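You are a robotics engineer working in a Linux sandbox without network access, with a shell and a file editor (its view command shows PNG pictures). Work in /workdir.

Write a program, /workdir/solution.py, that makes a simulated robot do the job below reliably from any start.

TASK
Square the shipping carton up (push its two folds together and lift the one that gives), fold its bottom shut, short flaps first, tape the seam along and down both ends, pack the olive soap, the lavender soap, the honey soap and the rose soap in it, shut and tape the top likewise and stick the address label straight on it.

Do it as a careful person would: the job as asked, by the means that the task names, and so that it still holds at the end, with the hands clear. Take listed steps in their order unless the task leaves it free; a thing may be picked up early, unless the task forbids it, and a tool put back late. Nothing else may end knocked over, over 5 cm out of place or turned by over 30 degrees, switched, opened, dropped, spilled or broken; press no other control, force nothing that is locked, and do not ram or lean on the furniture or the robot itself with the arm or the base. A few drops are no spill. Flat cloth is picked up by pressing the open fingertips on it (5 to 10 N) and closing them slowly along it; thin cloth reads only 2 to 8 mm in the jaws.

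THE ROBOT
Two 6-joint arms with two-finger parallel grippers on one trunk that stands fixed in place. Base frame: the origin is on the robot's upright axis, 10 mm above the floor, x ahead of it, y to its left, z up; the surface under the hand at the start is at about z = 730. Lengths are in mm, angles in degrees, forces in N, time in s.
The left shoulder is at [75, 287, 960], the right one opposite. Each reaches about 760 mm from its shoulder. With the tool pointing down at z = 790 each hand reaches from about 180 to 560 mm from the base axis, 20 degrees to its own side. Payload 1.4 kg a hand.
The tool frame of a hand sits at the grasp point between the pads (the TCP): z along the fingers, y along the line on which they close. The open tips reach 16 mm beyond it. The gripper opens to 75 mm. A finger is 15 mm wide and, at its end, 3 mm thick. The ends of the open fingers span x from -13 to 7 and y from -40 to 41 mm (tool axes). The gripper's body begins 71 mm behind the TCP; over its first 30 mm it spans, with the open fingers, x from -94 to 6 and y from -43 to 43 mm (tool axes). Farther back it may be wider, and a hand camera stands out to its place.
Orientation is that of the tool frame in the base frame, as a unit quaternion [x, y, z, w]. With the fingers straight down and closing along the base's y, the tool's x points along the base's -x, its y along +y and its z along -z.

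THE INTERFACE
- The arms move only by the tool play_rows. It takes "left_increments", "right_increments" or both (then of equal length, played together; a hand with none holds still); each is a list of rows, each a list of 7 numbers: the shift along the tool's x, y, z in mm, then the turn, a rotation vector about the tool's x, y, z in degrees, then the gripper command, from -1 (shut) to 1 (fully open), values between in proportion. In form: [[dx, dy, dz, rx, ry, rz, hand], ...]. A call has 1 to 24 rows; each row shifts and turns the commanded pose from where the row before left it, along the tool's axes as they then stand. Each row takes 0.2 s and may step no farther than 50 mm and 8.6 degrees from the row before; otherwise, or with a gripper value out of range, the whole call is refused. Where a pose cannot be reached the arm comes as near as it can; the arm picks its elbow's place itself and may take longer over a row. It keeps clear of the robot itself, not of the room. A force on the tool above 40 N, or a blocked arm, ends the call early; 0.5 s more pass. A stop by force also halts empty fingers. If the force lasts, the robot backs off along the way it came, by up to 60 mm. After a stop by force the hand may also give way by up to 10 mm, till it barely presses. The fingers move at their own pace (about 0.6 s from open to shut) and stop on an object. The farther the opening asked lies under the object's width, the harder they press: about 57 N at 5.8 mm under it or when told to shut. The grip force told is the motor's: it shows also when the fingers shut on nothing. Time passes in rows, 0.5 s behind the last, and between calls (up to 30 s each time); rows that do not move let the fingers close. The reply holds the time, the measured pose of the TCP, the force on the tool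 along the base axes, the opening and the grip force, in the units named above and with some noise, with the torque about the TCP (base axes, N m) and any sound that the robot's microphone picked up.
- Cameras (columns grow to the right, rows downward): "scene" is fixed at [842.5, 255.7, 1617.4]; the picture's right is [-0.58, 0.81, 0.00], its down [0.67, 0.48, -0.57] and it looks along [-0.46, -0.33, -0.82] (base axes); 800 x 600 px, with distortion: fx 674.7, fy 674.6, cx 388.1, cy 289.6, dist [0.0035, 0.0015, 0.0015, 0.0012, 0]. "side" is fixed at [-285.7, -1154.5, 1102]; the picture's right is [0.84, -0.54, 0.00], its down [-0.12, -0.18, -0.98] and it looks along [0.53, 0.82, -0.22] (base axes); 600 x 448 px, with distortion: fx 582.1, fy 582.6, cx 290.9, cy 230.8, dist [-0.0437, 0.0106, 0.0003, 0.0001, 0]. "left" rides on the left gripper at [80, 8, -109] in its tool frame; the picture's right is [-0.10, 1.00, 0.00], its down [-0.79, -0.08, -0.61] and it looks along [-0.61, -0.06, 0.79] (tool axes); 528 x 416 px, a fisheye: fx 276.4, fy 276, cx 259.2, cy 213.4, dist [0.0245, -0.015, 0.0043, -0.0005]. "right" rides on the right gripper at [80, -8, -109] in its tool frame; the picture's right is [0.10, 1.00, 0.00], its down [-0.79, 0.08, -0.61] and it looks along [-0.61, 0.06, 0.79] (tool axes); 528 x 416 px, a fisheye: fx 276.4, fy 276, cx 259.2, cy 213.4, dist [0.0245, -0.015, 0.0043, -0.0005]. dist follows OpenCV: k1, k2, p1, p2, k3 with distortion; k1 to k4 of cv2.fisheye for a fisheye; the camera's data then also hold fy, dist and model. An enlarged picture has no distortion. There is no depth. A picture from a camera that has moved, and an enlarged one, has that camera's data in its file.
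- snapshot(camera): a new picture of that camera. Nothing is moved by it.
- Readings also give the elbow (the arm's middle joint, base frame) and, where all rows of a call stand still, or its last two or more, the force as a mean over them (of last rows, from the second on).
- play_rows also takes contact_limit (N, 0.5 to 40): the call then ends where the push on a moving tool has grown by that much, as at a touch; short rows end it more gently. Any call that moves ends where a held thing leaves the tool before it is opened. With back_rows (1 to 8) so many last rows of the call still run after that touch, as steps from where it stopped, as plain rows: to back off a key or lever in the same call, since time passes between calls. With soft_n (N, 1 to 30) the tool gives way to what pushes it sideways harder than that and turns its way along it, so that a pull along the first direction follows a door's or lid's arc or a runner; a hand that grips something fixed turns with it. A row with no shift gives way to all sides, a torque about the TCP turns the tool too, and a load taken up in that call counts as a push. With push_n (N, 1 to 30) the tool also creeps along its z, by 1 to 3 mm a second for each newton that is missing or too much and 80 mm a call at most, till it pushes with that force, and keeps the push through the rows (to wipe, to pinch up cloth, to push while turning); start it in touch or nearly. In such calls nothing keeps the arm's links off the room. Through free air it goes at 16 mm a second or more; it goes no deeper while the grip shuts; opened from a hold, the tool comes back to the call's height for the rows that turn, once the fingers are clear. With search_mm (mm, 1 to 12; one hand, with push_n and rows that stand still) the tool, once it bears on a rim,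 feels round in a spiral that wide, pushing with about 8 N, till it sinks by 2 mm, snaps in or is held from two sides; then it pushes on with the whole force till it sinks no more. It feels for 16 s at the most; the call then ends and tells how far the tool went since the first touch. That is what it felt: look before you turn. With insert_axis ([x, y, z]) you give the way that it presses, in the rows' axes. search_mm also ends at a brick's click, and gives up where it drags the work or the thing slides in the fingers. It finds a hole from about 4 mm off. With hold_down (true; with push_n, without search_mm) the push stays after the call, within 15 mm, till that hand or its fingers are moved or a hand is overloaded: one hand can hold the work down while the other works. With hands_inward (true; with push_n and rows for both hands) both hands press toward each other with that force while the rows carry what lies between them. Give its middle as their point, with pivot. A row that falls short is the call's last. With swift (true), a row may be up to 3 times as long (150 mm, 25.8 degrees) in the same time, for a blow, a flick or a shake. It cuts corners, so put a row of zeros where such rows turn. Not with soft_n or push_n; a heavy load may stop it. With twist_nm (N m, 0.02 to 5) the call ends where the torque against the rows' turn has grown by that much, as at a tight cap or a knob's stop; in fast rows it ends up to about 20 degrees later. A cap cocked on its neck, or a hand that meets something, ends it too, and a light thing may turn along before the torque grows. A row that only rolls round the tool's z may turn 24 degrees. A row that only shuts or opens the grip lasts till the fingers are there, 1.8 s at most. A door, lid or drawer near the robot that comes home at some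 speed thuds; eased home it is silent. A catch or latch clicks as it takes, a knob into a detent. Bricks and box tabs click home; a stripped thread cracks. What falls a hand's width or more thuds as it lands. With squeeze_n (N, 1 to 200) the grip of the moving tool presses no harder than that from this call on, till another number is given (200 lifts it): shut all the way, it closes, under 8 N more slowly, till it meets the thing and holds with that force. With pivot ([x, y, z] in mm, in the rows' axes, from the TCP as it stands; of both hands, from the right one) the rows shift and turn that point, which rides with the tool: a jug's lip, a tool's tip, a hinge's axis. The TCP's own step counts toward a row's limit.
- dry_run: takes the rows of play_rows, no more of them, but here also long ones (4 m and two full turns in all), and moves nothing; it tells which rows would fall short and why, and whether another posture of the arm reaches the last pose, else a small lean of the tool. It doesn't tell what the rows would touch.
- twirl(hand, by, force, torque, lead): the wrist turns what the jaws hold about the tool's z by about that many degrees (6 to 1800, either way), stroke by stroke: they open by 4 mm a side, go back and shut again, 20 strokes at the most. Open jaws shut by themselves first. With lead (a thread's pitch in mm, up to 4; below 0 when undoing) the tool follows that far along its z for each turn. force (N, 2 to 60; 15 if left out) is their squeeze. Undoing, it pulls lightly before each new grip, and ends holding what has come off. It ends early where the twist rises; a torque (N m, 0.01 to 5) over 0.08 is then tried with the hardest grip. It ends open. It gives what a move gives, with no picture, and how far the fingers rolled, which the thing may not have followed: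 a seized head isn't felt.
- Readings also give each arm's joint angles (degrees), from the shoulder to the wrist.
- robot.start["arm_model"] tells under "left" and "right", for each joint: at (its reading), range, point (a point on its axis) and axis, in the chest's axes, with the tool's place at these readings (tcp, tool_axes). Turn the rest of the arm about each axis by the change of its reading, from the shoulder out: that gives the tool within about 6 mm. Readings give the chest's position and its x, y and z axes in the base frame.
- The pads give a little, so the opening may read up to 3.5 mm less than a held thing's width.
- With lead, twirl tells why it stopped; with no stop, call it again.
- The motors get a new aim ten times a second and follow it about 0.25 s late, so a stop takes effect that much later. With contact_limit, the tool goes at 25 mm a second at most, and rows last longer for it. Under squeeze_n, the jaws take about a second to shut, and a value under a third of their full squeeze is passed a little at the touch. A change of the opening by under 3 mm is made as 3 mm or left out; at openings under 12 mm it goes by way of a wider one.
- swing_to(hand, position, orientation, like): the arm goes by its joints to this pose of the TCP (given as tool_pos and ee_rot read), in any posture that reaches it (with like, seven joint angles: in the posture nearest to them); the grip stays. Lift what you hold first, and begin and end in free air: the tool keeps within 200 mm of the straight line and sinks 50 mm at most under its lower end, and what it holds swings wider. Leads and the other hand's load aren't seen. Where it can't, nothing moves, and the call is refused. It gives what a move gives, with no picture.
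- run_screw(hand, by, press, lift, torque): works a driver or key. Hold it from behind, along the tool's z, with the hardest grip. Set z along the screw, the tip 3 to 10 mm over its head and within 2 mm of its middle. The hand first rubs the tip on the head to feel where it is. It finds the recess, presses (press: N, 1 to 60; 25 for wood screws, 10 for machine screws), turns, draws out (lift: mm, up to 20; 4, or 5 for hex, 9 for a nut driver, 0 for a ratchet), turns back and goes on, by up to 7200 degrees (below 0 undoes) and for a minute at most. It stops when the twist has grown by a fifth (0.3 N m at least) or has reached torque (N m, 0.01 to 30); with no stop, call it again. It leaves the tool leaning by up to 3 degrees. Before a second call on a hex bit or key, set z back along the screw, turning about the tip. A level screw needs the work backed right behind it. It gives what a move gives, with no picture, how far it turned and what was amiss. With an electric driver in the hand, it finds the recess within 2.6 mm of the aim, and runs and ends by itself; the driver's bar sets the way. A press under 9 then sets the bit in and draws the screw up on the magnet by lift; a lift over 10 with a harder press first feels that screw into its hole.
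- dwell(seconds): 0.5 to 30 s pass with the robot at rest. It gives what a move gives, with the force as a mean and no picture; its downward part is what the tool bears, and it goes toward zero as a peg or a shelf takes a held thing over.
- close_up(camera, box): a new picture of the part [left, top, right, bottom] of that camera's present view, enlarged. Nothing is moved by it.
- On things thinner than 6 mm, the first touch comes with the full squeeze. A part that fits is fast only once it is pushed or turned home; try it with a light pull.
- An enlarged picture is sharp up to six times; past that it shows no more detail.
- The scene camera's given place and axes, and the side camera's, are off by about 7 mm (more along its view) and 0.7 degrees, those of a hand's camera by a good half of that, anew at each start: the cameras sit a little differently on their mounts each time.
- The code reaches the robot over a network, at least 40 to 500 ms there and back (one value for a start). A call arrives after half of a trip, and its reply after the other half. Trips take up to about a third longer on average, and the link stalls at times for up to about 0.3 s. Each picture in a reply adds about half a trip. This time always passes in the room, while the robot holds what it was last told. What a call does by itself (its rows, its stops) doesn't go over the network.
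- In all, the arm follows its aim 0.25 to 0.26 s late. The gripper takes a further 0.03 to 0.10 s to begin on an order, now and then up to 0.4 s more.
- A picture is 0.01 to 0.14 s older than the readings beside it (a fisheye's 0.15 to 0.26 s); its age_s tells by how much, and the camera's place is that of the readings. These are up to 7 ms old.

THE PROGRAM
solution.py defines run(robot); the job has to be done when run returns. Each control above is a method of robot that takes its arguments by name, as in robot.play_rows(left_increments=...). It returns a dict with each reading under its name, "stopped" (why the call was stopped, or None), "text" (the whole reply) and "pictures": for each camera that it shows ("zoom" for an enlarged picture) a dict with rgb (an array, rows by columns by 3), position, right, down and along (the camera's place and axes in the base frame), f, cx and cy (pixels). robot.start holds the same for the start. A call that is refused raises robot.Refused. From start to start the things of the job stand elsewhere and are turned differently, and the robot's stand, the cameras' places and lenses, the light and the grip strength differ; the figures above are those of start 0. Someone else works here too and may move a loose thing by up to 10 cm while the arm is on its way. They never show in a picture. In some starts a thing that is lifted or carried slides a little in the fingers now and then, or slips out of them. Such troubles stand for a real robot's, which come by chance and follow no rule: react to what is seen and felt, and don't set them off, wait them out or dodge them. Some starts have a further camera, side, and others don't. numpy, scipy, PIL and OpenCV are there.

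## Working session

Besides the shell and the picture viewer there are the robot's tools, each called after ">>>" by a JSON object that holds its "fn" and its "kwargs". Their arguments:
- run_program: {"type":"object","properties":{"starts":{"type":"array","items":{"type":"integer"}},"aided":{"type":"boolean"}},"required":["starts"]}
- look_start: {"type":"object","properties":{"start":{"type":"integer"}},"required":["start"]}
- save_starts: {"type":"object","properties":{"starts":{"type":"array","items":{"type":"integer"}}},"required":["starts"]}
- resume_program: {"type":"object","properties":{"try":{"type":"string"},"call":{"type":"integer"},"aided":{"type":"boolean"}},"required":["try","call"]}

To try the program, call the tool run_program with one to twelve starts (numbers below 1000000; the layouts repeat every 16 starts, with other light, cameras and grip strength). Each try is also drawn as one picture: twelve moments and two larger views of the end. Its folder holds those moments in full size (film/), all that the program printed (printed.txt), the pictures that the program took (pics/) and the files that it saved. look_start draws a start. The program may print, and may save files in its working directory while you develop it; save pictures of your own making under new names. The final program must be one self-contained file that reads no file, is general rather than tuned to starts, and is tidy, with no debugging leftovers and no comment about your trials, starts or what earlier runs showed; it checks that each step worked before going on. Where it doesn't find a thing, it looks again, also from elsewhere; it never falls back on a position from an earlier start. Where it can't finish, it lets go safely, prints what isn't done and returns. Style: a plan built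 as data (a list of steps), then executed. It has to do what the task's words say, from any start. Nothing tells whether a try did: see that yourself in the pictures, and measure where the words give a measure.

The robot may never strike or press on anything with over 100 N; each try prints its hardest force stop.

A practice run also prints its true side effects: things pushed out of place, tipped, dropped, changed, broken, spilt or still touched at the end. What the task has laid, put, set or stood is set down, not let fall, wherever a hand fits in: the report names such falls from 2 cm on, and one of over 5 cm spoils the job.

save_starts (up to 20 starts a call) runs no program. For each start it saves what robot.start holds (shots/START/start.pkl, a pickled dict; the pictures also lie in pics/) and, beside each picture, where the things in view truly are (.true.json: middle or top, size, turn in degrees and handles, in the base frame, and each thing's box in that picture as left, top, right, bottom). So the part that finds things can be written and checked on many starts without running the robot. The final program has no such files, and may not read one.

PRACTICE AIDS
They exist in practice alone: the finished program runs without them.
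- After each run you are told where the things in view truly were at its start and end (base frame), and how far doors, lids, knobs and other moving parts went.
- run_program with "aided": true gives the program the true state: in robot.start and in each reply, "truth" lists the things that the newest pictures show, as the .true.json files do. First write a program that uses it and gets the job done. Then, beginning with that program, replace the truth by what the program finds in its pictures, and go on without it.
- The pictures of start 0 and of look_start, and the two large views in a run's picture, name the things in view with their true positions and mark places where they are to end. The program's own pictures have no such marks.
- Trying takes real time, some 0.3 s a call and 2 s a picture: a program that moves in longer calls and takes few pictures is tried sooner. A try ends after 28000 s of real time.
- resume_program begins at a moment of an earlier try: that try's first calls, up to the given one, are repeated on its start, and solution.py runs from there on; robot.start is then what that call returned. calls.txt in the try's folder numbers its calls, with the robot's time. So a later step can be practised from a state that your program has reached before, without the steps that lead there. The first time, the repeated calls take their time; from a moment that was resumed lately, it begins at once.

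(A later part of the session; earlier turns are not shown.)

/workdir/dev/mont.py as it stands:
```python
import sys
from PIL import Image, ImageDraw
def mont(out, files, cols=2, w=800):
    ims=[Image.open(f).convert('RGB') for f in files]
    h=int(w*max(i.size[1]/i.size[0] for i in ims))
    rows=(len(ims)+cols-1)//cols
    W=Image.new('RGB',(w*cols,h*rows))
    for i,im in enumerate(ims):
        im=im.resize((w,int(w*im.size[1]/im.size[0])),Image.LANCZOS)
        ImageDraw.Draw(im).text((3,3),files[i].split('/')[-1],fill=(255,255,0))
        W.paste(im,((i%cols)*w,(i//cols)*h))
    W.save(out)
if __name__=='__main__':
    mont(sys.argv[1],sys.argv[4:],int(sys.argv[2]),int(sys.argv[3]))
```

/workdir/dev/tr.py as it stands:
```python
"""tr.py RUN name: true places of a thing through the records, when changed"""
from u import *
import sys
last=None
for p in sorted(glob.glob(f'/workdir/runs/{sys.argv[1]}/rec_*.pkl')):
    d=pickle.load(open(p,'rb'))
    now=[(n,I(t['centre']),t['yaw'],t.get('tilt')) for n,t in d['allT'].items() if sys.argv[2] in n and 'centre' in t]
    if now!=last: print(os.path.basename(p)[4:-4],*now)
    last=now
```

```bash
cd /workdir; ls runs/104_start199 | tr '\n' ' '; echo; sed -n '/^#15/,$p' runs/104_start199/log.txt | cut -c1-200 | head -90
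```

```text
000_scene_leave.png 001_scene_bent.png 002_scene_nudged.png 003_scene_pinched.png 004_scene_towed.png 005_scene_short.png 006_scene_short.png 007_scene_wedge.png 008_scene_near55.png 009_scene_both.png 010_scene_slide.png 011_scene_slid.png 012_scene_roll.png 013_scene_roll.png 014_scene_roll.png 015_scene_clasp.png 016_scene_clasp.png 017_scene_pinched.png 018_scene_towed.png 019_scene_leave.png 020_scene_fail.png 021_scene_fail.png 022_scene_leave.png 023_scene_leave.png 024_scene_leave.png 025_scene_leave.png 026_scene_towed.png 027_scene_short.png 028_scene_short.png 029_scene_wedge.png 030_scene_near55.png 031_scene_both.png 032_scene_roll.png 033_scene_roll.png 034_scene_roll.png 035_scene_fail.png 036_scene_fail.png 037_scene_fail.png 038_scene_fail.png 039_scene_fail.png 040_scene_fail.png 041_scene_fail.png 042_scene_fail.png calls.txt film film.png log.txt pics printed.txt rec_0058_survey.pkl rec_0063_honey.pkl rec_0067_honey.pkl rec_0080_carton.pkl rec_0094_carton.pkl rec_0125_carton.pkl rec_0133_carton.pkl rec_0148_carton.pkl rec_0163_carton.pkl rec_0176_carton.pkl rec_0188_carton.pkl rec_0205_carton.pkl rec_0216_carton.pkl rec_0221_gun.pkl rec_0226_gun.pkl rec_0236_gun.pkl rec_0240_gun.pkl rec_0244_held.pkl rec_0252_held.pkl rec_0277_held.pkl rec_0283_gun.pkl rec_0287_carton.pkl rec_0290_tape.pkl rec_0294_tape.pkl rec_0310_carton.pkl rec_0323_carton.pkl rec_0328_stance.pkl rec_0345_carton.pkl rec_0349_stance.pkl rec_0364_carton.pkl rec_0368_olive.pkl rec_0372_olive.pkl rec_0385_carton.pkl rec_0388_carton.pkl rec_0392_lavender.pkl rec_0396_lavender.pkl rec_0404_carton.pkl rec_0408_lavender.pkl rec_0412_lavender.pkl rec_0423_carton.pkl rec_0427_lavender.pkl rec_0431_lavender.pkl rec_0444_carton.pkl rec_0448_honey.pkl rec_0453_honey.pkl rec_0466_carton.pkl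 rec_0470_rose.pkl rec_0473_rose.pkl rec_0486_rose.pkl rec_0500_carton.pkl rec_0516_carton.pkl rec_0528_carton.pkl rec_0540_carton.pkl rec_0557_carton.pkl rec_0568_carton.pkl rec_0573_gun.pkl rec_0577_gun.pkl rec_0581_held.pkl rec_0589_held.pkl rec_0614_held.pkl rec_0620_gun.pkl rec_0624_carton.pkl rec_0627_tape.pkl rec_0631_tape.pkl rec_0636_label.pkl rec_0639_label.pkl rec_0665_carton.pkl rec_0668_label.pkl rec_0671_label.pkl rec_0697_carton.pkl rec_0700_label.pkl rec_0703_label.pkl rec_0729_carton.pkl rec_0732_label.pkl rec_0735_label.pkl rec_0761_carton.pkl rec_0764_label.pkl rec_0767_label.pkl rec_0793_carton.pkl rec_0796_label.pkl rec_0799_label.pkl rec_0825_carton.pkl rec_0828_label.pkl rec_0831_label.pkl rec_0857_carton.pkl rec_0860_label.pkl rec_0863_label.pkl s1.pkl s10.pkl s11.pkl s12.pkl s13.pkl s14.pkl s15.pkl s16.pkl s17.pkl s18.pkl s19.pkl s2.pkl s20.pkl s21.pkl s22.pkl s23.pkl s24.pkl s25.pkl s26.pkl s3.pkl s4.pkl s5.pkl s6.pkl s7.pkl s8.pkl s9.pkl solution.py 
#15 [350] 608s bring the carton near the soaps
[356] towed |r 342,-4,935 e1,1,4 1d F-2,-3,-2 w2.8
  [364] carton r 395,-57,-138 d -2,-3,0 a 0,0,0,0 true 1,-1,1,1 sh 90/88 q 83/2
#16 [365] 635s pack soap 1 of 4
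  [368] olive l d -1,0,0 q 94/2
  berth 19,16,12 14
  [372] olive l d 0,1,0 q 96/1
  [385] carton l 394,-59,-138 d 2,1,0 a 0,0,0,0 true 1,-1,1,1 sh 90/88 q 78/10
  [388] carton l 392,-61,-137 d 2,0,1 a 0,0,0,0 true 1,-1,1,1 sh 90/88 q 77/9
#17 [389] 670s pack soap 2 of 4
  [392] lavender l d 0,0,0 q 96/1
  berth 19,-16,12 14
  [396] lavender l d -62,62,0 q 95/1
TROUBLE [396] the lavender has been moved @pack>carry_soap>hover>confirm
  [404] carton r 394,-59,-138 d -3,0,-2 a 0,0,4,0 true 1,-1,1,1 sh 90/88 q 78/2
  [408] lavender l d -1,1,0 q 96/0
  berth 19,-16,12 15
  [412] lavender l d 0,-2,0 q 96/0
TROUBLE [414] the lavender soap is not in the fingers @pack>carry_soap
  [423] carton r 394,-60,-138 d 1,0,0 a 4,0,4,0 true 1,-1,1,1 sh 90/88 q 78/2
  [427] lavender l d -13,28,1 q 94/1
  berth 19,-16,12 15
  [431] lavender l d 0,-1,0 q 97/0
  [444] carton l 391,-60,-137 d 2,-1,1 a 0,0,0,0 true 1,-1,1,1 sh 90/88 q 70/5
#18 [445] 749s pack soap 3 of 4
  [448] honey l d 0,1,0 q 95/1
  berth 19,12,8 16
  [453] honey l d -1,0,1 q 96/1
  [466] carton l 391,-60,-138 d -1,0,0 a 0,0,0,0 true 1,-1,1,1 sh 90/88 q 72/6
#19 [467] 782s pack soap 4 of 4
  [470] rose l d 1,0,-1 q 97/0
  berth 19,-12,8 16
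  shift rose l -> 480,270 0
  [473] rose l d -1,1,0 q 98/0
  [486] rose l d 3,0,-1 q 97/0
  [500] carton l 390,-61,-137 d 1,0,1 a 0,0,0,0 true 1,-1,1,1 sh 90/88 q 71/4
#20 [501] 830s bring the carton back before the hands
[507] towed |r 365,-207,911 e-5,-4,0 2d F-4,-1,0 w2.8
  [516] carton r 443,-185,-54 d 0,-9,-2 a 0,0,0,0 true 1,-1,1,2 sh 90/88 q 68/6
#21 [517] 855s fold the first short top flap
   lag 12
[522] short |r 472,-230,843 e1,3,6 1d F-6,3,10 w0.0
  [528] carton r 445,-187,-53 d 2,0,2 a 56,0,0,0 true 56,-1,1,2 sh 90/88 q 69/7
#22 [529] 874s fold the second short top flap
   lag 6
[534] short |r 415,-139,844 e5,3,6 2d F4,-5,10 w0.0
  [540] carton r 443,-185,-54 d -3,0,-1 a 56,0,58,0 true 56,-1,56,2 sh 90/88 q 78/4
#23 [541] 896s fold the long top flaps
   lag 16
   aside 30,-10,30 26
  [557] carton r 444,-183,-54 d 0,2,0 a 90,0,90,90 true 90,-1,90,90 sh 90/88 q 82/1
  [568] carton l 443,-185,-54 d 1,-2,0 a 88,50,88,52 true 88,48,88,52 sh 90/88 q 86/3
#24 [569] 946s tape the top
  [573] gun r d 0,1,-1 q 96/1
  [577] gun r d 0,-1,0 q 87/1
  [581] held 15,-32,11 q 67/0
   hold 22 1,2,28
  [589] held 15,-32,11 q 67/0
  [591] heard: rip, rip
   roller -2,2,-1 at 126,-12,-15
   roller 1,7,5 at 110,10,0
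  [594] heard: rip, rip, rip
   roller -1,-6,-6 at 10,12,15
   brace -40,58,5 -58,58,-15 0,-1,24
  [601] heard: rip, rip, rip, rip
   roller -5,2,-4 at -102,12,53
   roller 0,4,6 at -135,-16,55
  [604] heard: rip, rip
   roller 8,-4,9 at -126,-55,55
   brace -58,58,-16 -2,0,25
  [606] heard: snap
  [614] held 15,-32,11 q 66/0
  [620] gun r d 2,-3,1 q 82/1
  [624] carton r 443,-186,-54 d 0,-1,0 a 90,90,90,90 true 90,90,90,90 sh 90/88 q 92/1
#25 [632] 1053s lay the tape gun aside
#26 [633] 1054s stick the label on
  [636] label l d -133,89,-69 q 0/0
  [639] label r d 171,-135,-20 q 12/0
  weak label 0.04 0.0
TROUBLE [657] the label is not to be seen @stick_label>peel_label>clear_feeder>see
  [665] carton r 443,-185,-55 d 0,0,-1 a 90,72,90,70 true 90,90,90,90 sh 90/88 q 91/3
  [668] label l d 258,-169,-17 q 25/0
  [671] label r d 257,-158,-42 q 11/0
  weak label 0.03 0.0
TROUBLE [689] the label is not to be seen @stick_label>peel_label>clear_feeder>see
  [697] carton r 443,-186,-55 d 1,0,0 a 90,72,90,68 true 90,90,90,90 sh 90/88 q 90/3
  [700] label l d 257,-168,-17 q 24/0
  [703] label r d -28,-4,-71 q 37/50
  weak label 0.04 0.0
TROUBLE [721] the label is not to be seen @stick_label>peel_label>clear_feeder>see
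```

```bash
cd /workdir; cat src/dd_things.py; cat src/e_job.py
```

```text
# ---------------------------------------------------------------- the things on the table
# Each has a frame on the table's top.

HERE = np.eye(4)


def drum(middle, radius, low, high):
    return [block(pose((*middle, 0), rotv(Z * a)), (-radius, -0.26 * radius, low), (radius, 0.26 * radius, high))
            for a in range(0, 180, 30)]


# The flat carton: the origin lies under the middle of its lower long wall, x points to the fold that gives.
FLAT = [block(HERE, (-111, -121, 0), (261, 121, 10))]
# The tape gun: the origin lies under its handle, x points to the roller.
GUN_RED = [block(HERE, (-74, -11.5, 13), (51, 11.5, 45))] + drum((115, 25), 36, 49, 55)
GUN_ROLL = drum((115, 25), 54, 5, 53)
GUN = [GUN_RED[0], block(HERE, (55, -31, 0), (170, 80, 55)), block(HERE, (170, -46, 0), (233, 14, 55))]
# The label: x runs along it toward the feeder's back; its first 24 mm hang free.
LABEL = [block(HERE, (-45, -30, 74.5), (45, 30, 75.5))]
FEEDER = LABEL + [block(HERE, (-14, -59, 0), (92, 59, 75)), block(HERE, (-22, -50, 70), (-14, 50, 75))]
LEAFLET = [block(turn(Z, way) @ shift(-96, 0, 0) @ turn(Y, 20), (0, -210, 0), (5, 210, 282)) for way in (0, 180)]
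SOAP = [block(HERE, (-44, -26.5, 0), (44, 26.5, 33))]
SOAP_ON_SIDE = [block(HERE, (-44, -16.5, 0), (44, 16.5, 53))]
SOAP_HUES = {"olive": 103, "lavender": -64, "honey": 80, "rose": -8}
YELLOWISH, PINKISH = ("honey", "olive"), ("lavender", "rose")
WALLS = [block(HERE, (-900, 0, -700), (1500, 400, 1500)), block(HERE, (840, -1500, -700), (1500, 0, 1500))]


class Kind:
    """How a rigid thing looks: pairs of a colour and the solids that have it, where to cut them, how they may be turned."""

    def __init__(self, solids, looks, heights, yaws, least=0.35):
        self.solids, self.looks, self.heights, self.yaws = solids, looks, heights, yaws
        self.least = least  # the share of it that has to show


KINDS = {
    "leaflet": Kind(LEAFLET, [(paper_look, LEAFLET[:1])], (10, 70, 130, 190, 250), range(-60, 61, 4), 0.15),
    "carton": Kind(FLAT, [(card_look, FLAT)], (6,), range(-150, 30, 5)),
    "gun": Kind(GUN, [(red_look, GUN_RED), (roll_look, GUN_ROLL)], (35, 51), range(0, 360, 10)),
    "label": Kind(FEEDER, [(paper_look, LABEL)], (75,), range(-90, 90, 10)),
    **{name: Kind(SOAP, [(soap_look, SOAP)], (8, 28), range(-90, 90, 10)) for name in SOAP_HUES},
}


def soap_tint(views, soap):
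    ends = apply(soap, grid((-38, -30, 30, 38), (-16, 0, 16), 26))
    total = vec(0, 0, 1e-9)
    for view in views:
        sure = view.sample(ends, view.clear) * (view.place[2, 3] - soap[2, 3])**2 / apart(view.place, soap)[0]**3
        total += [*((view.sample(ends, tint) * sure).sum() for tint in view.tints[:2]), sure.sum()]
    return total[:2] / total[2]


class Scene:
    """Where the things lie, as last seen."""

    def __init__(self, rig):
        self.rig, self.places, self.corner, self.casts = rig, {}, None, {}

    def __getitem__(self, name):
        return self.places[name]

    def note(self, name, place, solids=None):
        self.places[name] = place
        self.rig.things[name] = moved(solids or KINDS[name].solids, place)

    def forget(self, name):
        self.rig.things.pop(name, None)

    def inland(self, points):
        """How far points lie inside the table's edges."""
        p = apply(inv(self.corner), points)
        return np.minimum.reduce([p[..., 0], 840 - p[..., 0], -p[..., 1], 1390 + p[..., 1]])

    def on_table(self, eye, rays):
        return self.inland(eye + rays * (self.rig.table - eye[2]) / np.minimum(rays[..., 2:], -1e-3)) > 8

    def layers(self, name, views, look, middle=None):
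        others = [solid for other, own in self.rig.things.items() if other not in (name, "walls") for solid in own]
        return [evidence(view, look, others, middle, self.on_table) for view in views]

    def find_table(self, views):
        self.casts = {side: colour_cast([view for view in views if view.side == side], self.rig.table) for side in SIDES}
        for view in views:
            view.tints = tints(view, self.casts[view.side])
        self.corner = table_corner(views, self.rig.table, [])
        self.note("walls", self.corner, WALLS)

    def place_of(self, name, views, near):
        kind, where = KINDS[name], {}
        middle = None if near is None else near[:3, 3] + kind.heights[0] * Z
        shapes = [(self.layers(name, views, look, middle), solids) for look, solids in kind.looks]
        place, shown, amiss = None, 0, 1
        if near is not None:
            where["area"] = np.add.outer(near[:2, 3], (-130, 130))
            place, shown, amiss = settle(views, shapes, near)
        if shown < 0.6 or amiss > 0.04:
            other = settle(views, shapes, search(views, shapes, kind.heights, self.rig.table, yaws=kind.yaws, **where))
            place, shown, amiss = other if other[1] - 3 * other[2] > shown - 3 * amiss + 0.05 else (place, shown, amiss)
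        if name in SOAP_HUES and amiss > 0.06:
            on_side = settle(views, [(shapes[0][0], SOAP_ON_SIDE)], place)
            place, shown, amiss = on_side if on_side[2] < amiss / 2 else (place, shown, amiss)
        log_fit(self, name, views, near, place, shown, amiss)
        return place if shown > kind.least and amiss < 0.2 * shown else None

    def which_soap(self, tint, place, sought):
        """Of two soaps that are much alike, it is rather the one that is sought, lay there or has not been seen yet.

        Glare bleaches rose and lavender, but not the other two."""
        def unlikeness(name):
            off = abs(wrap(SOAP_HUES[name] - heading(tint)))
            off += (90 * (name in YELLOWISH) - off) * step(np.linalg.norm(tint), 0.2, 0)
            return off - 25 * (name == sought) - (40 * (apart(self[name], place)[0] < 20) if name in self.places else 25)

        return min(SOAP_HUES, key=unlikeness)

    def find(self, name, views, near=None):
        """Note where a thing is, anywhere or near a pose; tells whether it was found."""
        for _ in SOAP_HUES:
            place = self.place_of(name, views, near)
            if place is None:
                break
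            found = self.which_soap(soap_tint(views, place), place, name) if name in SOAP_HUES else name
            self.note(found, place)
            if found == name:
                return True
        return False


# ---------------------------------------------------------------- what is known of the work

SIGHTS = np.array([turn(Z, way) @ turn(X, -90 - steep) @ turn(Z, roll) @ shift(0, 0, -1) @ turn(X, -14)
                   for way in range(0, 360, 15) for steep in (30, 42, 54, 66, 78) for roll in range(-90, 91, 30)])
OVERVIEW = ((450, 250), (450, 0), (450, -250), (450, -500), (680, -400), (380, -720))
RAKES = fingertips(Z, 12)
RESTS = np.array([(out, back, 110, 65, 0, 0) for out in (0, -20, 15, -40) for back in (-20, -35)])  # the right arm's


class Job:
    def __init__(self, robot):
        self.rig = Rig(robot)
        self.scene = Scene(self.rig)
        self.lying, self.shear, self.fold_level, self.tottering = None, 2, 0.0, False
        self.box, self.rim, self.flaps, self.taped = None, None, [0, 0, 0, 0], None
        self.sites, self.attempt, self.gun_amiss = {}, 0, False
        self.packed, self.handled = [], None
        self.peeled, self.label = None, None

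    def look(self, side):
        view, hand = self.rig.look(side), self.rig[side]
        note_robot(view, hand.mount @ hand.mount_error)
        view.tints = tints(view, self.scene.casts[side])
        return view

    def sight(self, side, points, steep, far, earlier, toward):
        """The best pose from which a hand's camera sees some points, and how much it is disliked."""
        rig, hand, room = self.rig, self.rig[side], self.rig.room(side)
        cameras = np.concatenate([SIGHTS] * 3)
        reach = np.repeat(vec(1, 0.85, 1.2) * far, len(SIGHTS))
        dislike = np.abs(np.degrees(np.arcsin(cameras[:, 2, 3])) - steep) / 4 + np.abs(reach - far) / 40
        dislike -= 25 * cameras[:, :3, 3] @ toward
        cameras[:, :3, 3] = points.mean(0) + cameras[:, :3, 3] * reach[:, None]
        poses = cameras @ inv(hand.mount)
        q, margin = inverse(side, poses)
        q, poses, eyes, dislike = (a[margin > 4] for a in (q, poses, cameras[:, :3, 3], dislike))
        if not len(q):
            return np.inf, side, None
        screens = [solid for own in rig.things.values() if distance(points, own).min() > 12 for solid in own]
        unseen = hidden(eyes, points, room.other[0][0], room.other[1] + 10)
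        unseen |= entry(eyes[:, None], points - eyes[:, None], screens) < 1
        clearance = room.clearance(side, q, 75, hand.load)
        dislike += np.abs(q - hand.joints).max(1) / 30 + 20 * unseen.mean(1) + np.maximum(0, 45 - clearance) / 3
        dislike += 1000 * (clearance < 12) + sum(15 * step(np.linalg.norm(eyes - view.place[:3, 3], axis=1), 250, 50)
                                                 for view in earlier)
        return dislike.min(), side, poses[dislike.argmin()]

    def watch(self, sides, points, steep=60, far=380, earlier=(), toward=(0, 0, 0)):
        """A picture of some points by one of the given hands, from elsewhere than some earlier ones."""
        rig = self.rig
        sights = [self.sight(side, np.array(points), steep, far, earlier, vec(*toward)) for side in sides]
        dislike, side, T = min(sights, key=lambda sight: sight[0])
        check(dislike < 500, "no camera gets a good view")
        rig.travel(side, T)
        if rig[side].opening < 70 and not rig[side].holds:
            rig.grip({side: 75})
        rig.rest()
        return self.look(side)

    def free(self, side, coming=()):
        """Take a hand up and out of the other's way, also of some poses that the other is going to take."""
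        rig, hand, other = self.rig, self.rig[side], self.rig[OTHER[side]]
        poses = forward(side, RESTS * (1 if side == "right" else vec(-1, 1, 1, 1, 1, 1)))
        centres, radii = sweep(other.side, [other.pose, *coming], 75, other.load)
        marks = sum(Room(rig.table, rig.solids(), (centres, radii + margin)).ease(side, poses[:, None], 75, hand.load)
                    for margin in (0, 50))
        rest = poses[(marks - np.arange(len(poses))).argmax()]
        if sum(apart(rest, hand.goal)) > 5:
            rig.travel(side, rest)

    def approach(self, paths, opening):
        """Bring hands to the beginnings of their paths; any other hand gets out of the way."""
        rig = self.rig
        for side in SIDES:
            other = OTHER[side]
            if side not in paths or other in paths and rig.room(other, *rig.things).ease(other, [paths[other][:1]])[0] < 15:
                self.free(side, paths[other])
        rig.grip(opening if isinstance(opening, dict) else dict.fromkeys(paths, opening))
        for side, path in paths.items():
            rig.travel(side, path[0])

    def either_hand(self, paths, what, opening, dislike, without=()):
        """The hand and the number of the path that are easiest, of some paths at the carton.

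        A rehearsal, which leaves some things out, asks for a margin that the work itself may use up."""
        room = Room(self.rig.table, self.rig.solids("carton", *without))
        marks = np.array([room.ease(side, paths, opening) for side in SIDES])
        check(marks.max() > (1 if without else -6), f"no hand has a clear way to {what}")
        side, k = np.unravel_index(np.where(marks < 1, marks - 999, marks - dislike).argmax(), marks.shape)
        return SIDES[side], k

    def overview(self):
        return [self.watch(SIDES, [(*spot, self.rig.table)], 66, 420) for spot in OVERVIEW]

    def seek(self, name, sides=SIDES):
        """Find a rigid thing again: where it last was, then from elsewhere, then all over the table."""
        scene, views = self.scene, []
        points = np.vstack([corners(solid) for solid in moved(KINDS[name].solids, scene[name])])
        for far in (330, 400):
            views.append(self.watch(sides, points, 68, far, views))
            if scene.find(name, views, scene[name]):
                return True
        return scene.find(name, views + self.overview())

    def see(self, name, sides=SIDES):
        check(self.seek(name, sides), f"the {name} is not to be seen")

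    def confirm(self, side, name):
        """See from a hand over a thing that it still lies where it did."""
        scene, before = self.scene, self.scene[name]
        self.rig.rest()
        check(scene.find(name, [self.look(side)], before), f"the {name} is no longer under the hand")
        if name in SOAP_HUES and apart(before, scene[name])[1] > 90:
            scene.note(name, scene[name] @ turn(Z, 180))
        gap, angle = apart(before, scene[name])
        check(gap < 15 and angle < 10, f"the {name} has been moved")

    def hover(self, side, name, grasp, opening):
        """Go over a thing, ready to take it."""
        self.rig[side].opening = opening
        self.rig.travel(side, shift(0, 0, 60) @ self.scene[name] @ grasp)
        self.confirm(side, name)

    def rake(self, name, points):
        """Draw a thing that no hand can take toward the robot, with shut fingertips set down behind one of its points."""
        rig, place = self.rig, self.scene[name]
        outline = np.vstack([corners(solid) for solid in rig.things[name]])
        rooms = [Room(rig.table, rig.solids(*without)) for without in ((), (name,))]
        for veer, point, side, behind in product((0, -35, 35), apply(place, points), SIDES, (35, 55, 75, 95)):
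            way = level(heading(point - ARM_BASE[side]) + veer)
            before, after = (distance(outline - far * way, rig.solids(name)).min() for far in (0, 70))
            if after < min(before, 5) or self.scene.inland(point - 90 * way) < 10:
                continue
            paths = np.array([shift(*(point + far * way)[:2], rig.table + up)
                              for far, up in ((behind, 80), (behind, 14), (-50, 14), (-35, 14), (-35, 80))]) @ RAKES[:, None]
            paths = paths[inverse(side, paths[:, 1])[1] > 2]
            marks = np.minimum(rooms[0].ease(side, paths[:, :2]), rooms[1].ease(side, paths[:, 2:]))
            if marks.max(initial=0) > 3:
                path = paths[np.where(marks > 3, marks - 30 * paths[:, 0, 2, 2], -99).argmax()]
                log('  rake', side[0], I(point), veer, behind, 'tilt', round(math.degrees(math.acos(-path[0, 2, 2]))))
                self.approach({side: path}, 0)
                rig.move({side: path[1:]}, speed=60)
                DEV(self, 'raked', [side], point, 420)
                return self.scene.note(name, pose(-70 * way) @ place)
        raise Trouble(f"no hand can move the {name}")

    def note_tube(self, lying, shear):
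        self.lying, self.shear = pose((*lying[:2, 3], self.rig.table), rotv(Z * heading(lying[:3, 0]))), shear
        self.rig.things["carton"] = tube_solids(self.lying, shear)

    def note_box(self, box=None, flaps=None, shear=None):
        self.box = self.box if box is None else box
        self.flaps = self.flaps if flaps is None else list(flaps)
        self.shear = shear or self.shear
        self.rig.things["carton"] = carton_solids(self.box, self.rim, self.flaps, self.shear)

    def see_carton(self, sides=SIDES, worked=(), doubt=lambda: False):
        """Find the carton again, lying or standing, and the angles of the flaps that were worked on."""
        views = []
        for allowed in (0.12, 0.2, 0.3):
            before = self.lying if self.box is None else self.box
            if self.box is None:
                points = np.vstack([corners(solid) for solid in tube_solids(self.lying, self.shear)])
                views.append(self.watch(sides, points, 55, 420, views, -0.4 * self.lying[:3, 1]))
            else:
                self.note_box()
                points = apply(self.box, [(x, y, self.rim) for x in (-110, 0, 110) for y in (-75, 75)])
                views.append(self.watch(sides, points, earlier=views))
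            layers = self.scene.layers("carton", views, packed_look if self.packed else card_look, points.mean(0))
            if self.box is not None:
                *state, shown, amiss = fit_box(views, layers, self.box, self.rim, self.flaps, self.shear, worked)
                log_carton(self, views, state, shown, amiss, worked)
                self.note_box(*state)
                if self.tottering and amiss > 0.06 and fit_tube(views, layers, self.lying, 85)[-1] < amiss / 2:
                    self.box, self.flaps = None, [0, 0, 0, 0]
            if self.box is None:
                *state, shown, amiss = fit_tube(views, layers, self.lying, self.shear)
                log_carton(self, views, state, shown, amiss, worked)
                self.note_tube(*state)
            surprise = vec(*apart(before, state[0])) @ (1, 2) > 60 or len(views) == 1 and doubt()
            if shown > 0.4 and amiss < allowed * shown and not surprise:
                return views
        raise Trouble("the carton is not to be made out")
```

```bash
cd /workdir/dev; python3 tr.py 104_start199 label; python3 tr.py 104_start199 rose; python3 tr.py 104_start199 lavender; python3 tr.py 104_start199 feeder; sed -n '484,520p' ../runs/104_start199/calls.txt | cut -c1-160; cat stand.py | head -120
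```

```text
0058_survey ('address label', '551,151,821', -89.0, 0) ('label feeder', '589,152,784', -89.0, 0)
0133_carton ('address label', '552,151,819', -89.0, 4) ('label feeder', '589,152,784', -89.0, 0)
0148_carton ('address label', '522,140,790', -89.0, 77) ('label feeder', '589,152,784', -89.0, 0)
0058_survey ('rose soap', '493,283,763', -161.0, 0)
0486_rose ('rose soap', '477,277,763', -89.0, 0)
0500_carton ('rose soap', '440,-20,803', 46.0, 0)
0516_carton ('rose soap', '424,-130,803', 129.0, 0)
0557_carton ('rose soap', '425,-130,803', 129.0, 0)
0058_survey ('lavender soap', '348,287,763', -26.0, 0)
0396_lavender ('lavender soap', '320,370,763', -27.0, 0)
0423_carton ('lavender soap', '320,400,763', -26.0, 0)
0444_carton ('lavender soap', '447,-25,770', -136.0, 0)
0516_carton ('lavender soap', '430,-124,770', -52.0, 0)
0058_survey ('label feeder', '589,152,784', -89.0, 0)
484 805.6 s play_rows
485 806.6 s dwell
486 806.7 s snapshot
487 808.2 s play_rows
488 810.2 s play_rows
489 811.4 s play_rows
490 816.8 s play_rows
491 819.3 s play_rows
492 821.1 s play_rows
493 822.2 s play_rows
494 822.3 s close_up
495 823.5 s play_rows
496 825.3 s play_rows
497 826.7 s play_rows
498 827.8 s play_rows
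499 828.9 s dwell
500 828.9 s snapshot
501 830.4 s dwell
502 834.7 s play_rows
503 835.9 s play_rows
504 838.8 s play_rows
505 840.1 s play_rows
506 841.2 s play_rows
507 845.2 s play_rows
508 845.3 s close_up
509 846.3 s play_rows
510 847.0 s play_rows
511 848.2 s play_rows
512 849.1 s play_rows
513 850.9 s play_rows
514 852.1 s play_rows
515 853.1 s dwell
516 853.2 s snapshot
517 854.7 s dwell
518 856.6 s play_rows
519 857.7 s play_rows
520 860.7 s play_rows

OFFLINE=bool(os.environ.get('OFFLINE')); PICS=True
def state_of(job): return dict({k:v for k,v in vars(job).items() if k not in('rig','scene')},scene={k:v for k,v in vars(job.scene).items() if k!='rig'})
def record(job,kind,views,**more):
    if OFFLINE: return
    spy=job.rig.robot; V=[]
    for v in views: d={k:a for k,a in vars(v).items() if k not in('tints','clear','sparse_rays')}; d['rgb']=cv2.imencode('.png',v.rgb)[1]; V.append(d)
    pickle.dump(dict(kind=kind,views=V,T={n:t for n,t in spy.T.items() if t['n']>spy.moved},allT=spy.T,state=state_of(job),zero=ZERO_ERRORS,table=job.rig.table,things=job.rig.things,hands={h:vars(job.rig[h]) for h in SIDES},**more),open(f'rec_{spy.n:04d}_{kind}.pkl','wb'))
JOB=[None]
def rel(A,B): T=inv(A)@B; return I([*T[:2,3],wrap(heading(T[:3,0]),180)])
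def log_fit(scene,name,views,near,place,shown,amiss):
    if near is not None: record(JOB[0],name,views,near=near,place=place); log(f'  [{scene.rig.robot.n}] {name} {views[-1].side[0]} d {rel(near,place)} q {shown*100:.0f}/{amiss*100:.0f}')
    elif shown<.38 or amiss>.1: log('  weak',name,round(shown,2),round(amiss,2))
def log_carton(job,views,state,shown,amiss,worked):
    record(job,'carton',views,got=state,worked=worked); old=job.lying if job.box is None else job.box; spy=job.rig.robot; T={n:t for n,t in spy.T.items() if t['n']>spy.moved}; tr=''
    if job.box is None: tr=[T[n]['now'] for n in('left wall','right wall') if n in T][:1]
    else:
        tr=['?']*4
        for n,t in T.items():
            if ('bottom' if job.rim>130 else 'top')+' flap' in n: tr[int(round(heading(apply(inv(state[0]),t['pivot']))/90))%4]=f"{t['now']:.0f}"
        tr=','.join(tr)+f' sh {state[2]:.0f}/'+''.join([f"{T[n]['now']:.0f}" for n in('left wall','right wall') if n in T][:1])
    log(f'  [{spy.n}] carton {views[-1].side[0]} {I(state[0][:2,3])},{heading(state[0][:3,0]):.0f} d {rel(old,state[0])} a {I(np.ravel(state[1]))} true {tr} q {shown*100:.0f}/{amiss*100:.0f}')
def log_held(job,view,values,shown,amiss):
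    record(job,'held',[view]); log(f'  [{job.rig.robot.n}] held',I(10*values),f'q {shown*100:.0f}/{amiss*100:.0f}')
def log_roller(job,top,stops):
    h=job.rig['right']; p=apply(h.pose@h.held,ROLLER)
    if len(stops)>1: log('   roller',I(apply(inv(top),p)-(stops[-1][0],0,stops[-1][1])),'at',I(stops[-1]))
    if len(stops)==2: DEV(job,'roll',(),p,380)
def DEV(job,tag,hs=(),p=None,size=480,cam='scene'):
    rig=job.rig
    if OFFLINE: return
    if hs: show(rig,tag,hs)
    if PICS and job.lying is not None: rig.robot.zoom(cam,(apply(job.lying,(60,0,60)) if job.box is None else apply(job.box,(0,0,job.rim))) if p is None else p,size,tag.split()[0])
def keep_job(job,name): keep(job.rig,name,state=state_of(job))
def load_job(robot,path):
    rig,spy,d=load(robot,path); z=dict(ZERO_ERRORS); job=Job(spy); ZERO_ERRORS.update(z); job.rig=job.scene.rig=rig; st=dict(d['state']); vars(job.scene).update(st.pop('scene')); vars(job).update(st); return job
def dev_run(robot,first=0,last=99,path=None,tries=1,resume=()):
    if robot.start['time_s']>1:
        def miss(p): d=pickle.load(open(f'/workdir/runs/{p[0]}/s{p[1]}.pkl','rb')); return sum(np.linalg.norm(d['hands'][h]['read'][:3,3]-robot.start[h+'_tool_pos']) for h in SIDES)
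        path,first=min(resume,key=miss)
    global TRIES; TRIES=tries
    job=JOB[0]=load_job(robot,f'{path}/s{first}') if path else Job(Spy(robot))
    for k,(what,do,*args) in list(enumerate(PLAN))[first:last]:
        if k>first: keep_job(job,f's{k}')
        log(f'#{k} [{job.rig.robot.n}] {job.rig.reply["time_s"]:.0f}s',what)
        if not carry_out(job,what,do,*args): log('GAVE UP'); return
    if k+1==len(PLAN): let_go(job); DEV(job,'done',(),None,400)
    keep_job(job,f's{k+1}'); log(f'#{k+1} [{job.rig.robot.n}] end')
def DEV_MISHAP(job,e):
    log(f'TROUBLE [{job.rig.robot.n}]',str(e)[:110] if isinstance(e,Trouble) else traceback.format_exc()[-900:],'@'+'>'.join(f'{x.name}' for x in traceback.extract_tb(e.__traceback__)[1:-1])); DEV(job,'fail')
def log_lift(job,lift,angle):
    if OFFLINE or angle>35: return
    r=job.rig; L=inv(job.lying); p=apply(L@r['right'].pose,(0,39*np.sign(lift[0][:3,1]@job.lying[:3,0]),16))
    log('   lift',angle,'r',I(p),'F',I(L[:3,:3]@r['right'].force),'l',I(apply(L@r['left'].pose,TIP)),'felt',round(apply(L@lift[2],(0,39*np.sign(lift[0][:3,1]@job.lying[:3,0]),16))[2],1))
    if os.environ.get('LIFTPIC') and angle in(2,12,35): DEV(job,'lift',(),apply(job.lying,(200,0,30)),300)
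```

```bash
cd /workdir; R=runs/104_start199; python3 dev/mont.py dev/m.png 3 520 $R/024_scene_leave.png $R/025_scene_leave.png $R/026_scene_towed.png $R/029_scene_wedge.png $R/034_scene_roll.png $R/035_scene_fail.png; ls $R/film
```

```text
00_0s.png
01_39s.png
02_112s.png
03_177s.png
04_245s.png
05_338s.png
06_470s.png
07_648s.png
08_841s.png
09_1037s.png
10_1213s.png
11_1393s.png
```

View /workdir/dev/m.png

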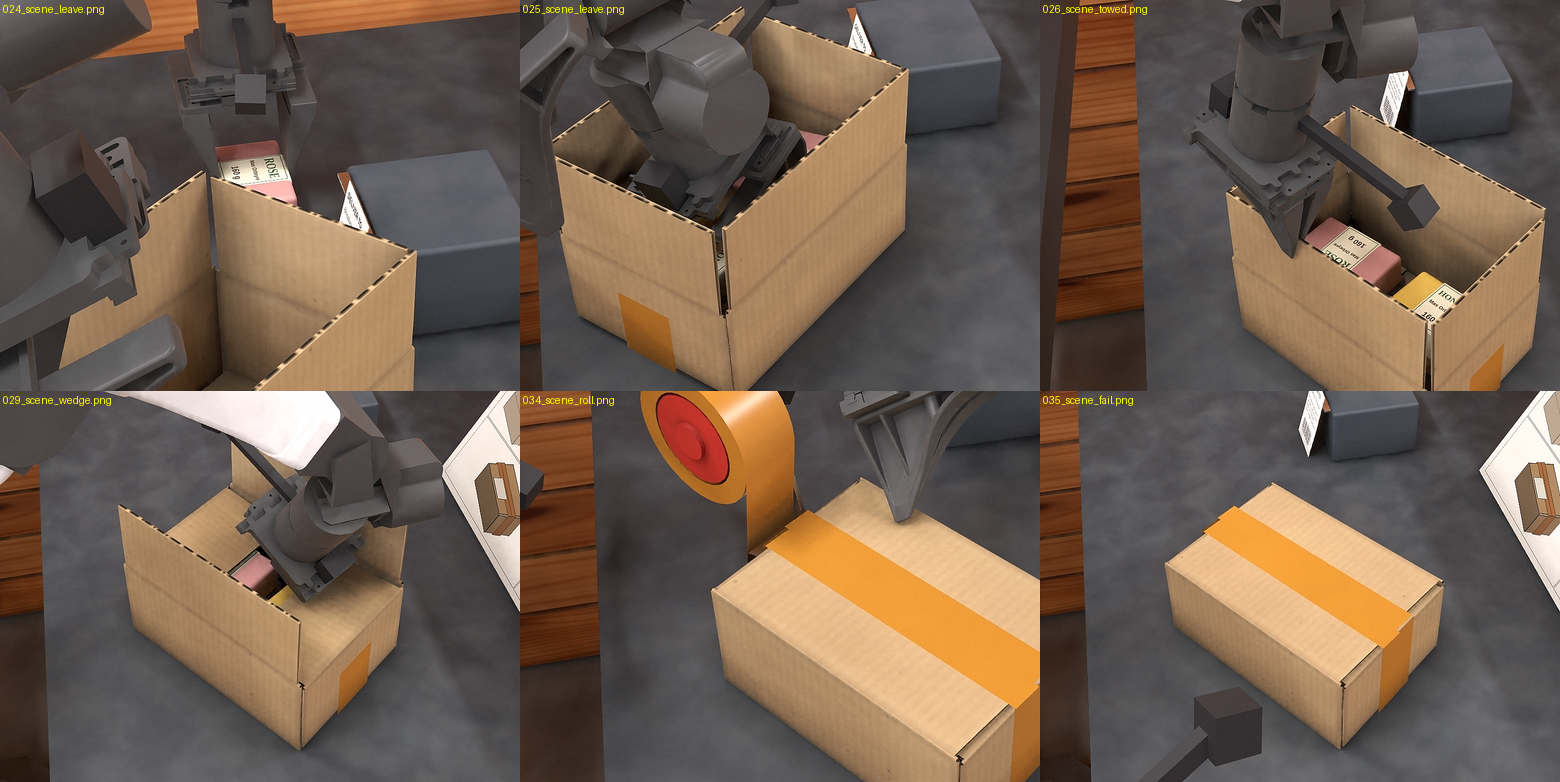

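```bash
cd /workdir; R=runs/104_start199; sed -n '1,/^#8/p' $R/log.txt | cut -c1-200; python3 dev/mont.py dev/m.png 2 700 $R/001_scene_bent.png $R/002_scene_nudged.png $R/003_scene_pinched.png $R/film/03_177s.png; cat src/eb_square.py
```

```text
#0 [0] 0s find the things
#1 [59] 81s choose where to work
  site shut 450,-180 -52 d 2
  site turn 455,-190 -86 d 1
  site pack 395,-60 -138 d 3
  site square 410,-60 -72 d 7
  site stand 416,-89 -84 d 1
#2 [60] 104s move the soaps out of the way
  [63] honey l d 0,-1,0 q 98/0
  shift honey l -> 440,370 -30
  [67] honey l d 2,2,0 q 94/2
#3 [77] 131s look at the flat carton
  [80] carton r 409,-85,-91 d 0,2,-1 a 2 true [2.0] q 87/2
#4 [81] 137s slide the flat carton within reach
   lag 2,1
   drag F 8,5
   drag F 5,5
  [94] carton r 408,-63,-75 d 5,-5,-6 a 2 true [2.0] q 83/1
#5 [95] 161s square the carton up
   lift 2 r 251,-3,9 F 5,4,1 l -119,0,0 felt 1.2
   lift 2 r 246,-4,11 F 10,-4,1 l -117,0,1 felt 1.2
   lift 10 r 244,-4,29 F 13,2,-1 l -117,0,1 felt 1.2
   lift 12 r 239,-6,38 F 22,3,3 l -116,0,2 felt 1.2
   lift 20 r 239,-4,54 F 9,1,0 l -118,0,1 felt 1.2
   lift 35 r 224,-3,89 F 6,4,0 l -119,0,0 felt 1.2
[114] pressed |r 424,-124,929 e-2,-10,4 2d F4,-3,11 w74.9
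[118] bent |r 402,-32,889 e-1,2,4 2d F-2,-1,2 w74.9
  [125] carton l 408,-58,-75 d -5,2,0 a 87 true [84.3] q 89/2
#6 [126] 211s stand the carton bottom up
  nudge l 34,-3,-9 at -117,63,10 for 33,0,-9
[129] nudged |l 457,66,768 e1,1,0 1d F1,-2,-2 w0.0
  [133] carton r 417,-105,-82 d 15,2,2 a 87 true [78.9] q 80/3
[141] pinched |l 372,-87,972 e-3,2,0 1d F1,-1,-2 w2.8
  [148] carton r 391,-104,-82 d -4,9,0 a 0,0,0,0 true -0,1,0,0 sh 78/77 q 79/2
#7 [149] 252s bring the carton before the hands
[155] towed |l 347,-173,999 e-5,4,0 1d F-2,5,-4 w2.4
  [163] carton l 452,-181,-53 d 2,1,-1 a 0,0,-2,0 true -0,1,0,0 sh 76/78 q 72/5
#8 [164] 274s fold the first short bottom flap


# ---------------------------------------------------------------- squaring the carton up

FLAT_BODY = lattice((-111, -121, 0), (261, 121, 10))
TUBE_BODY = lattice((-114, -121, 0), (114, 121, 158))
BOX_BODY = lattice((-114, -79, 0), (114, 79, 170))
SQUARING_ROOM = np.array([(x, y, z) for z in (5, 40, 75, 110) for y in np.linspace(-121, 121, 9)
                          for x in np.linspace(-111 - 1.2 * z, 261, 2 + 16 * (abs(y) > 120))])  # round what the walls sweep
STANDING_ROOM = np.array([(x, y, z) for z in (5, 40, 75, 110, 150) for x in np.linspace(-114, 114, 9)
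                          for y in np.linspace(-121, 121 + 0.36 * z, 2 + 8 * (abs(x) > 113))])
ON_TOP = fingertips(Z, 25)
LIFT = ((2, 2), (10, 2), (10, 10), (16, 12), (8, 20), (4, 35), (2, 50), (2, 70), (2, 90))  # push, wall's angle
BEND = (97, 105, 115, 125, 133)
TUBE_HALF, BOX_HALF = 121, 85  # half the lying carton's depth, with its bottom open and shut


def leaning(out, tilt, across, stops, pitches):
    """Ways along some x and z of a fingertip that closes across a fold, the hand leaning away from the carton."""
    return np.array([[touching(vec(x, 0, z), rotv(X * pitch) @ axes(-out * sn(tilt) - Z * cs(tilt), way * out), (0, way * across, 16))
                      for x, z in stops] for pitch in pitches for way in (1, -1)])


def leaning_dislike(ways):
    return 20 * np.abs(ways[:, 0, 1, 2])


def lift_ways(shear):
    """The outer one of the open fingers comes down beside the fold and leads it round."""
    x, z = 120 + 150 * cs(shear), 150 * sn(shear) - 5
    return leaning(X, 20, 39, [(x, z + 60), (x, z + 14), (x, z), (x - 3, z + 9 - 6 * sn(shear))]
                   + [(102 + 150 * cs(a), 4 + 150 * sn(a)) for a in (*(max(a, shear) for _, a in LIFT), *BEND)], (0, -8, 8))


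HOLD_WAYS = leaning(-X, 28, 3, ((-135, 60), (-124, 14), (-124, 0), (-118, 1)), (0, -8, 8, 16))
LIFT_WAYS = lift_ways(2)


def tipped(angle, back, half=TUBE_HALF):
    """The lying carton on its way up onto its far end, drawn back so that it comes to stand short of where it lay."""
    return shift(0, -(half + 79 + back) * step(angle, 20, 60), 0) @ turn(X, -angle, (0, half, 0))


def stand_ways(half):
    """Ways to hook the upper long flap, pinch it and bring it up; where each leaves the carton; how much it is disliked."""
    stops = [(0, 65, 0, 36), (0, 65, 12, -12), (10, 65, 20, -12), (13, 65, 13, -12), (17, 65, 5, -12), (20, 65, 0, -12)]
    stops += [(a, 90 - a, 0, -12) for a in range(30, 91, 10)] + [(90, 0, 0, 36)]  # carton's angle, hand's tilt, the edge in its axes
    for pitch, way, place, back in product(range(-45, 46, 9), (1, -1), (0, -25, 25), (0, 35, 70)):
        path = np.array([touching(apply(tipped(a, back, half), (place, -half, 156)),
                                  axes(Y * sn(tilt) - Z * cs(tilt), way * Y) @ rotv(Y * pitch), (-8, -way * across, deep))
                         for a, tilt, across, deep in stops])
        standing = block(shift(0, -back, 0), (-114, -79, 0), (114, 79, 2 * half))
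        if (distance(apply(path[-2], PALM[:, :3]), [standing]) - PALM[:, 3]).min() > 18:
            yield path, shift(0, -back, 0), abs(pitch) / 7 + abs(place) / 8 + back / 35


STAND_WAYS = {half: [np.array(part) for part in zip(*stand_ways(half))] for half in (TUBE_HALF, BOX_HALF)}


def stand_way(job, lying, half, without=()):
    ways, ends, dislike = STAND_WAYS[half]
    overhang = -job.scene.inland(carried(lying @ ends, BOX_BODY)).min(1)
    side, k = job.either_hand(lying @ ways[:, (0, 1, 5, 9, 12, 13)], "the upper flap", 45,
                              dislike + 30 * step(overhang, -10, 40), without)
    return side, lying @ ways[k], lying @ ends[k]


def rehearse_standing(job, lying, without, least=3):
    check(space(job.rig, lying, STANDING_ROOM) > least, "there is no room to stand the carton up")
    return stand_way(job, lying, TUBE_HALF, without)[2]


def dragged(start, end, share):
    """The flat carton on its way from one pose to another, turning about its middle."""
    return blend(start @ shift(75), end @ shift(75), share) @ shift(-75)


def drag_way(rig, side, start, end, places):
    """The easiest way for a fingertip that presses on the flat carton while it goes from one pose to another."""
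    presses = np.concatenate([shift(x, y, 8 + min(5, (x + 110) / 30)) @ ON_TOP[::5] for x, y in product(places, (0, -35, 35))])
    stops = [shift(0, 0, 45) @ start] + [dragged(start, end, s) for s in np.linspace(0, 1, 5)] + [shift(0, 0, 45) @ end]
    room, dislike = Room(rig.table, rig.solids("carton"), push=-6 * Z), 30 * presses[:, 2, 2] - np.abs(presses[:, 0, 3] - 75) / 40
    return room.choose(side, stops @ presses[:, None], "the flat carton", judged=(1, 3, 5), dislike=dislike)


def drag_ways(rig, start, site):
    """Both hands' ways as far toward the site as they can go; else one hand's, which brings the carton nearer to the other."""
    lag = 10 / max(vec(*apart(start, site)) @ (1, 2), 15)  # the carton trails the fingertips by this share of the way
    for share in (1 + lag, 0.6, 0.3):
        with suppress(Trouble):
            return {side: drag_way(rig, side, start, dragged(start, site, share), places)
                    for side, places in zip(SIDES, ((-60, -10), (210, 160)))}
    side = min(SIDES, key=lambda side: from_base(side, start @ shift(75)))
    nearer = pose(70 * unit((400, -50, rig.table) - apply(start, (75, 0, 0)))) @ start
    return {side: drag_way(rig, side, start, nearer, (75,))}


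def drag_flat(job):
    """Slide the flat carton, under the fingertips, to where it is to be squared up."""
    rig, site = job.rig, job.sites["square"]
    for allowed in np.linspace(1, 1.6, 7):
        gap, angle = apart(job.lying, site)
        roomy = space(rig, job.lying, SQUARING_ROOM) > min(15, space(rig, site, SQUARING_ROOM) - 5 * allowed**2)
        if job.shear > 20 or gap < 15 * allowed and angle < 5 * allowed and roomy:
            return
        paths = drag_ways(rig, job.lying, site)
        job.approach(paths, 0)
        lower = rig.land({side: path[1] for side, path in paths.items()})
        for part in (1, slice(2, -1)):
            rig.move({side: lower[side] @ path[part] for side, path in paths.items()}, speed=60, spin=20,
                     push={side: (-5 * allowed**2 * Z, TIP) for side in paths})
            log('   drag F', I([rig[side].force[2] for side in paths]))
        rig.ease_off(*paths)
        rig.move({side: path[-1] for side, path in paths.items()})
        side, path = paths.popitem()
        job.note_tube(path[-2] @ inv(path[1]) @ job.lying, 2)
        job.see_carton()
    raise Trouble("the flat carton does not follow the fingers")


def square_up(job):
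    """Push the two folds together, lift the one that gives, and take it well past upright, so that it springs back square."""
    if job.shear > 76:
        return
    if job.attempt:
        drag_flat(job)
    rig, lying, flat = job.rig, job.lying, job.shear < 15
    room, along = Room(rig.table, rig.solids("carton")), lying[:3, 0]
    hold = room.choose("left", lying @ HOLD_WAYS, "the fold", dislike=leaning_dislike(HOLD_WAYS))
    lift = room.choose("right", lying @ lift_ways(2 if flat else job.shear), "the fold", 75, dislike=leaning_dislike(LIFT_WAYS))
    finger = vec(0, 39 * np.sign(lift[0][:3, 1] @ along), 16)
    job.approach({"left": hold, "right": lift}, {"left": 0, "right": 75})
    rig.move({"left": hold[1], "right": lift[1]}, speed=80)
    hold = shift(0, 0, rig.feel_table("left", hold[2])) @ hold
    rig.move({"left": hold[3]}, speed=20)
    if flat:
        lift = shift(0, 0, rig.feel_table("right", lift[2]) + job.fold_level) @ lift
    rig.move({"right": lift[3]}, speed=20)
    for T, (force, angle) in zip(lift[4:], LIFT):
        force = force if flat or angle > job.shear else 2
        rig.move({"left": hold[3], "right": T}, speed=50,
                 push={"left": (0.7 * force * along - 6 * Z, TIP), "right": (-force * along, TIP)})
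        log_lift(job, lift, angle)
        slipped = flat and angle < 12 and (apply(T, finger) - apply(rig["right"].pose, finger)) @ along > 28
        job.fold_level -= 2.5 * slipped
        check(not slipped, "the finger has slipped over the fold")
    bend = lift[-len(BEND):]
    weight = {"right": (-5 * Z, finger)}  # keeps the carton from sliding
    rig.move({"right": bend[0]}, speed=30, push=weight)
    show(rig, 'pressed', 'right')
    rig.move({"left": hold[1::-1]})
    job.note_tube(lying, 97)
    job.free("left", bend)
    rig.move({"right": bend}, speed=50, push=weight)
    rig.rest(2.0)
    DEV(job, 'bent', 'right')
    rig.move({"right": [*shift(0, 0, 3) @ bend[::-1], shift(0, 0, 70) @ bend[0]]}, speed=70)
    job.note_tube(lying, 85)
    job.free("right")
    job.see_carton(["left"])
    job.fold_level += 1.5
    check(job.shear > 76, "the carton does not stay square" if job.shear > 15 else "the fold has not given")


def lift_flap(job, lying, half, rim):
    """Stand the lying carton up by its upper flap."""
    rig = job.rig
    side, path, box = stand_way(job, lying, half)
    job.approach({side: path}, 45)
    rig.move({side: path[1:3]}, speed=60)
    for T, opening in zip(path[3:], (30, 15, 0)):
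        rig[side].opening = opening
        rig.move({side: T}, speed=60, squeeze_n=200)
    DEV(job, 'pinched', [side])
    check(1 < rig[side].width < 20, "the flap is not in the fingers")
    job.rim, job.tottering = rim, job.box is None
    job.note_box(box)
    rig.move({side: path[6:-1]}, speed=100)
    rig.grip({side: 30})
    rig.move({side: path[-1]})


def swerve(far, angle):
    return turn(Z, angle / 2) @ shift(far) @ turn(Z, angle / 2)


NUDGES = list(product(range(-105, 106, 21), (*range(-130, -9, 12), *range(10, 131, 12))))  # where on a short wall, how far
NUDGED = np.array([[swerve(s * far, -s * far * place / 230) for s in (0, 0.5, 1)] for place, far in NUDGES])


def nudge_way(rig, lying, site, without=()):
    """The hand, its path and the lying carton's new pose, for the push that brings it nearest to a site.

    The push is low on a short wall: a higher one, or a clasp, would fold the carton flat again."""
    def way(k):
        (place, far), stops = NUDGES[k], lying @ NUDGED[k]
        return SIDES[far < 0], end_way(rig, SIDES[far < 0], stops, stops @ shift(0, place, 10), without, TUBE_HALF), stops[-1]

    cramped = wanting(space(rig, lying @ NUDGED[:, 1:], TUBE_BODY).min(1), 4, 20)
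    return first_possible(np.argsort(remoteness(lying @ NUDGED[:, -1], site) + 3 * cramped)[:25], way)[1]


def nudge_tube(job, site):
    side, path, end = nudge_way(job.rig, job.lying, site)
    log('  nudge', side[0], rel(job.lying, end), 'at', I(apply(inv(job.lying) @ path[1], TIP)), 'for', rel(job.lying, site))
    job.approach({side: path}, 0)
    job.rig.move({side: path[1:]}, speed=45)
    DEV(job, 'nudged', [side])
    job.note_tube(end, job.shear)
    job.see_carton()


def stand_up(job):
    """Stand the squared carton on its top flaps."""
    if job.box is None:
        if job.shear < 76 - 8 * job.attempt:
            square_up(job)
        for least in (12, 12, 8, 3):
            if possible(rehearse_standing, job, job.lying, ["carton"], least):
                break
            nudge_tube(job, job.sites["stand"])
        check(job.shear > 68 - 8 * job.attempt, "the carton does not stay square")
        lift_flap(job, job.lying, TUBE_HALF, RIM_BOTTOM_UP)
        job.see_carton()
    job.tottering = False
    check(job.box is not None, "the carton has fallen back")
```

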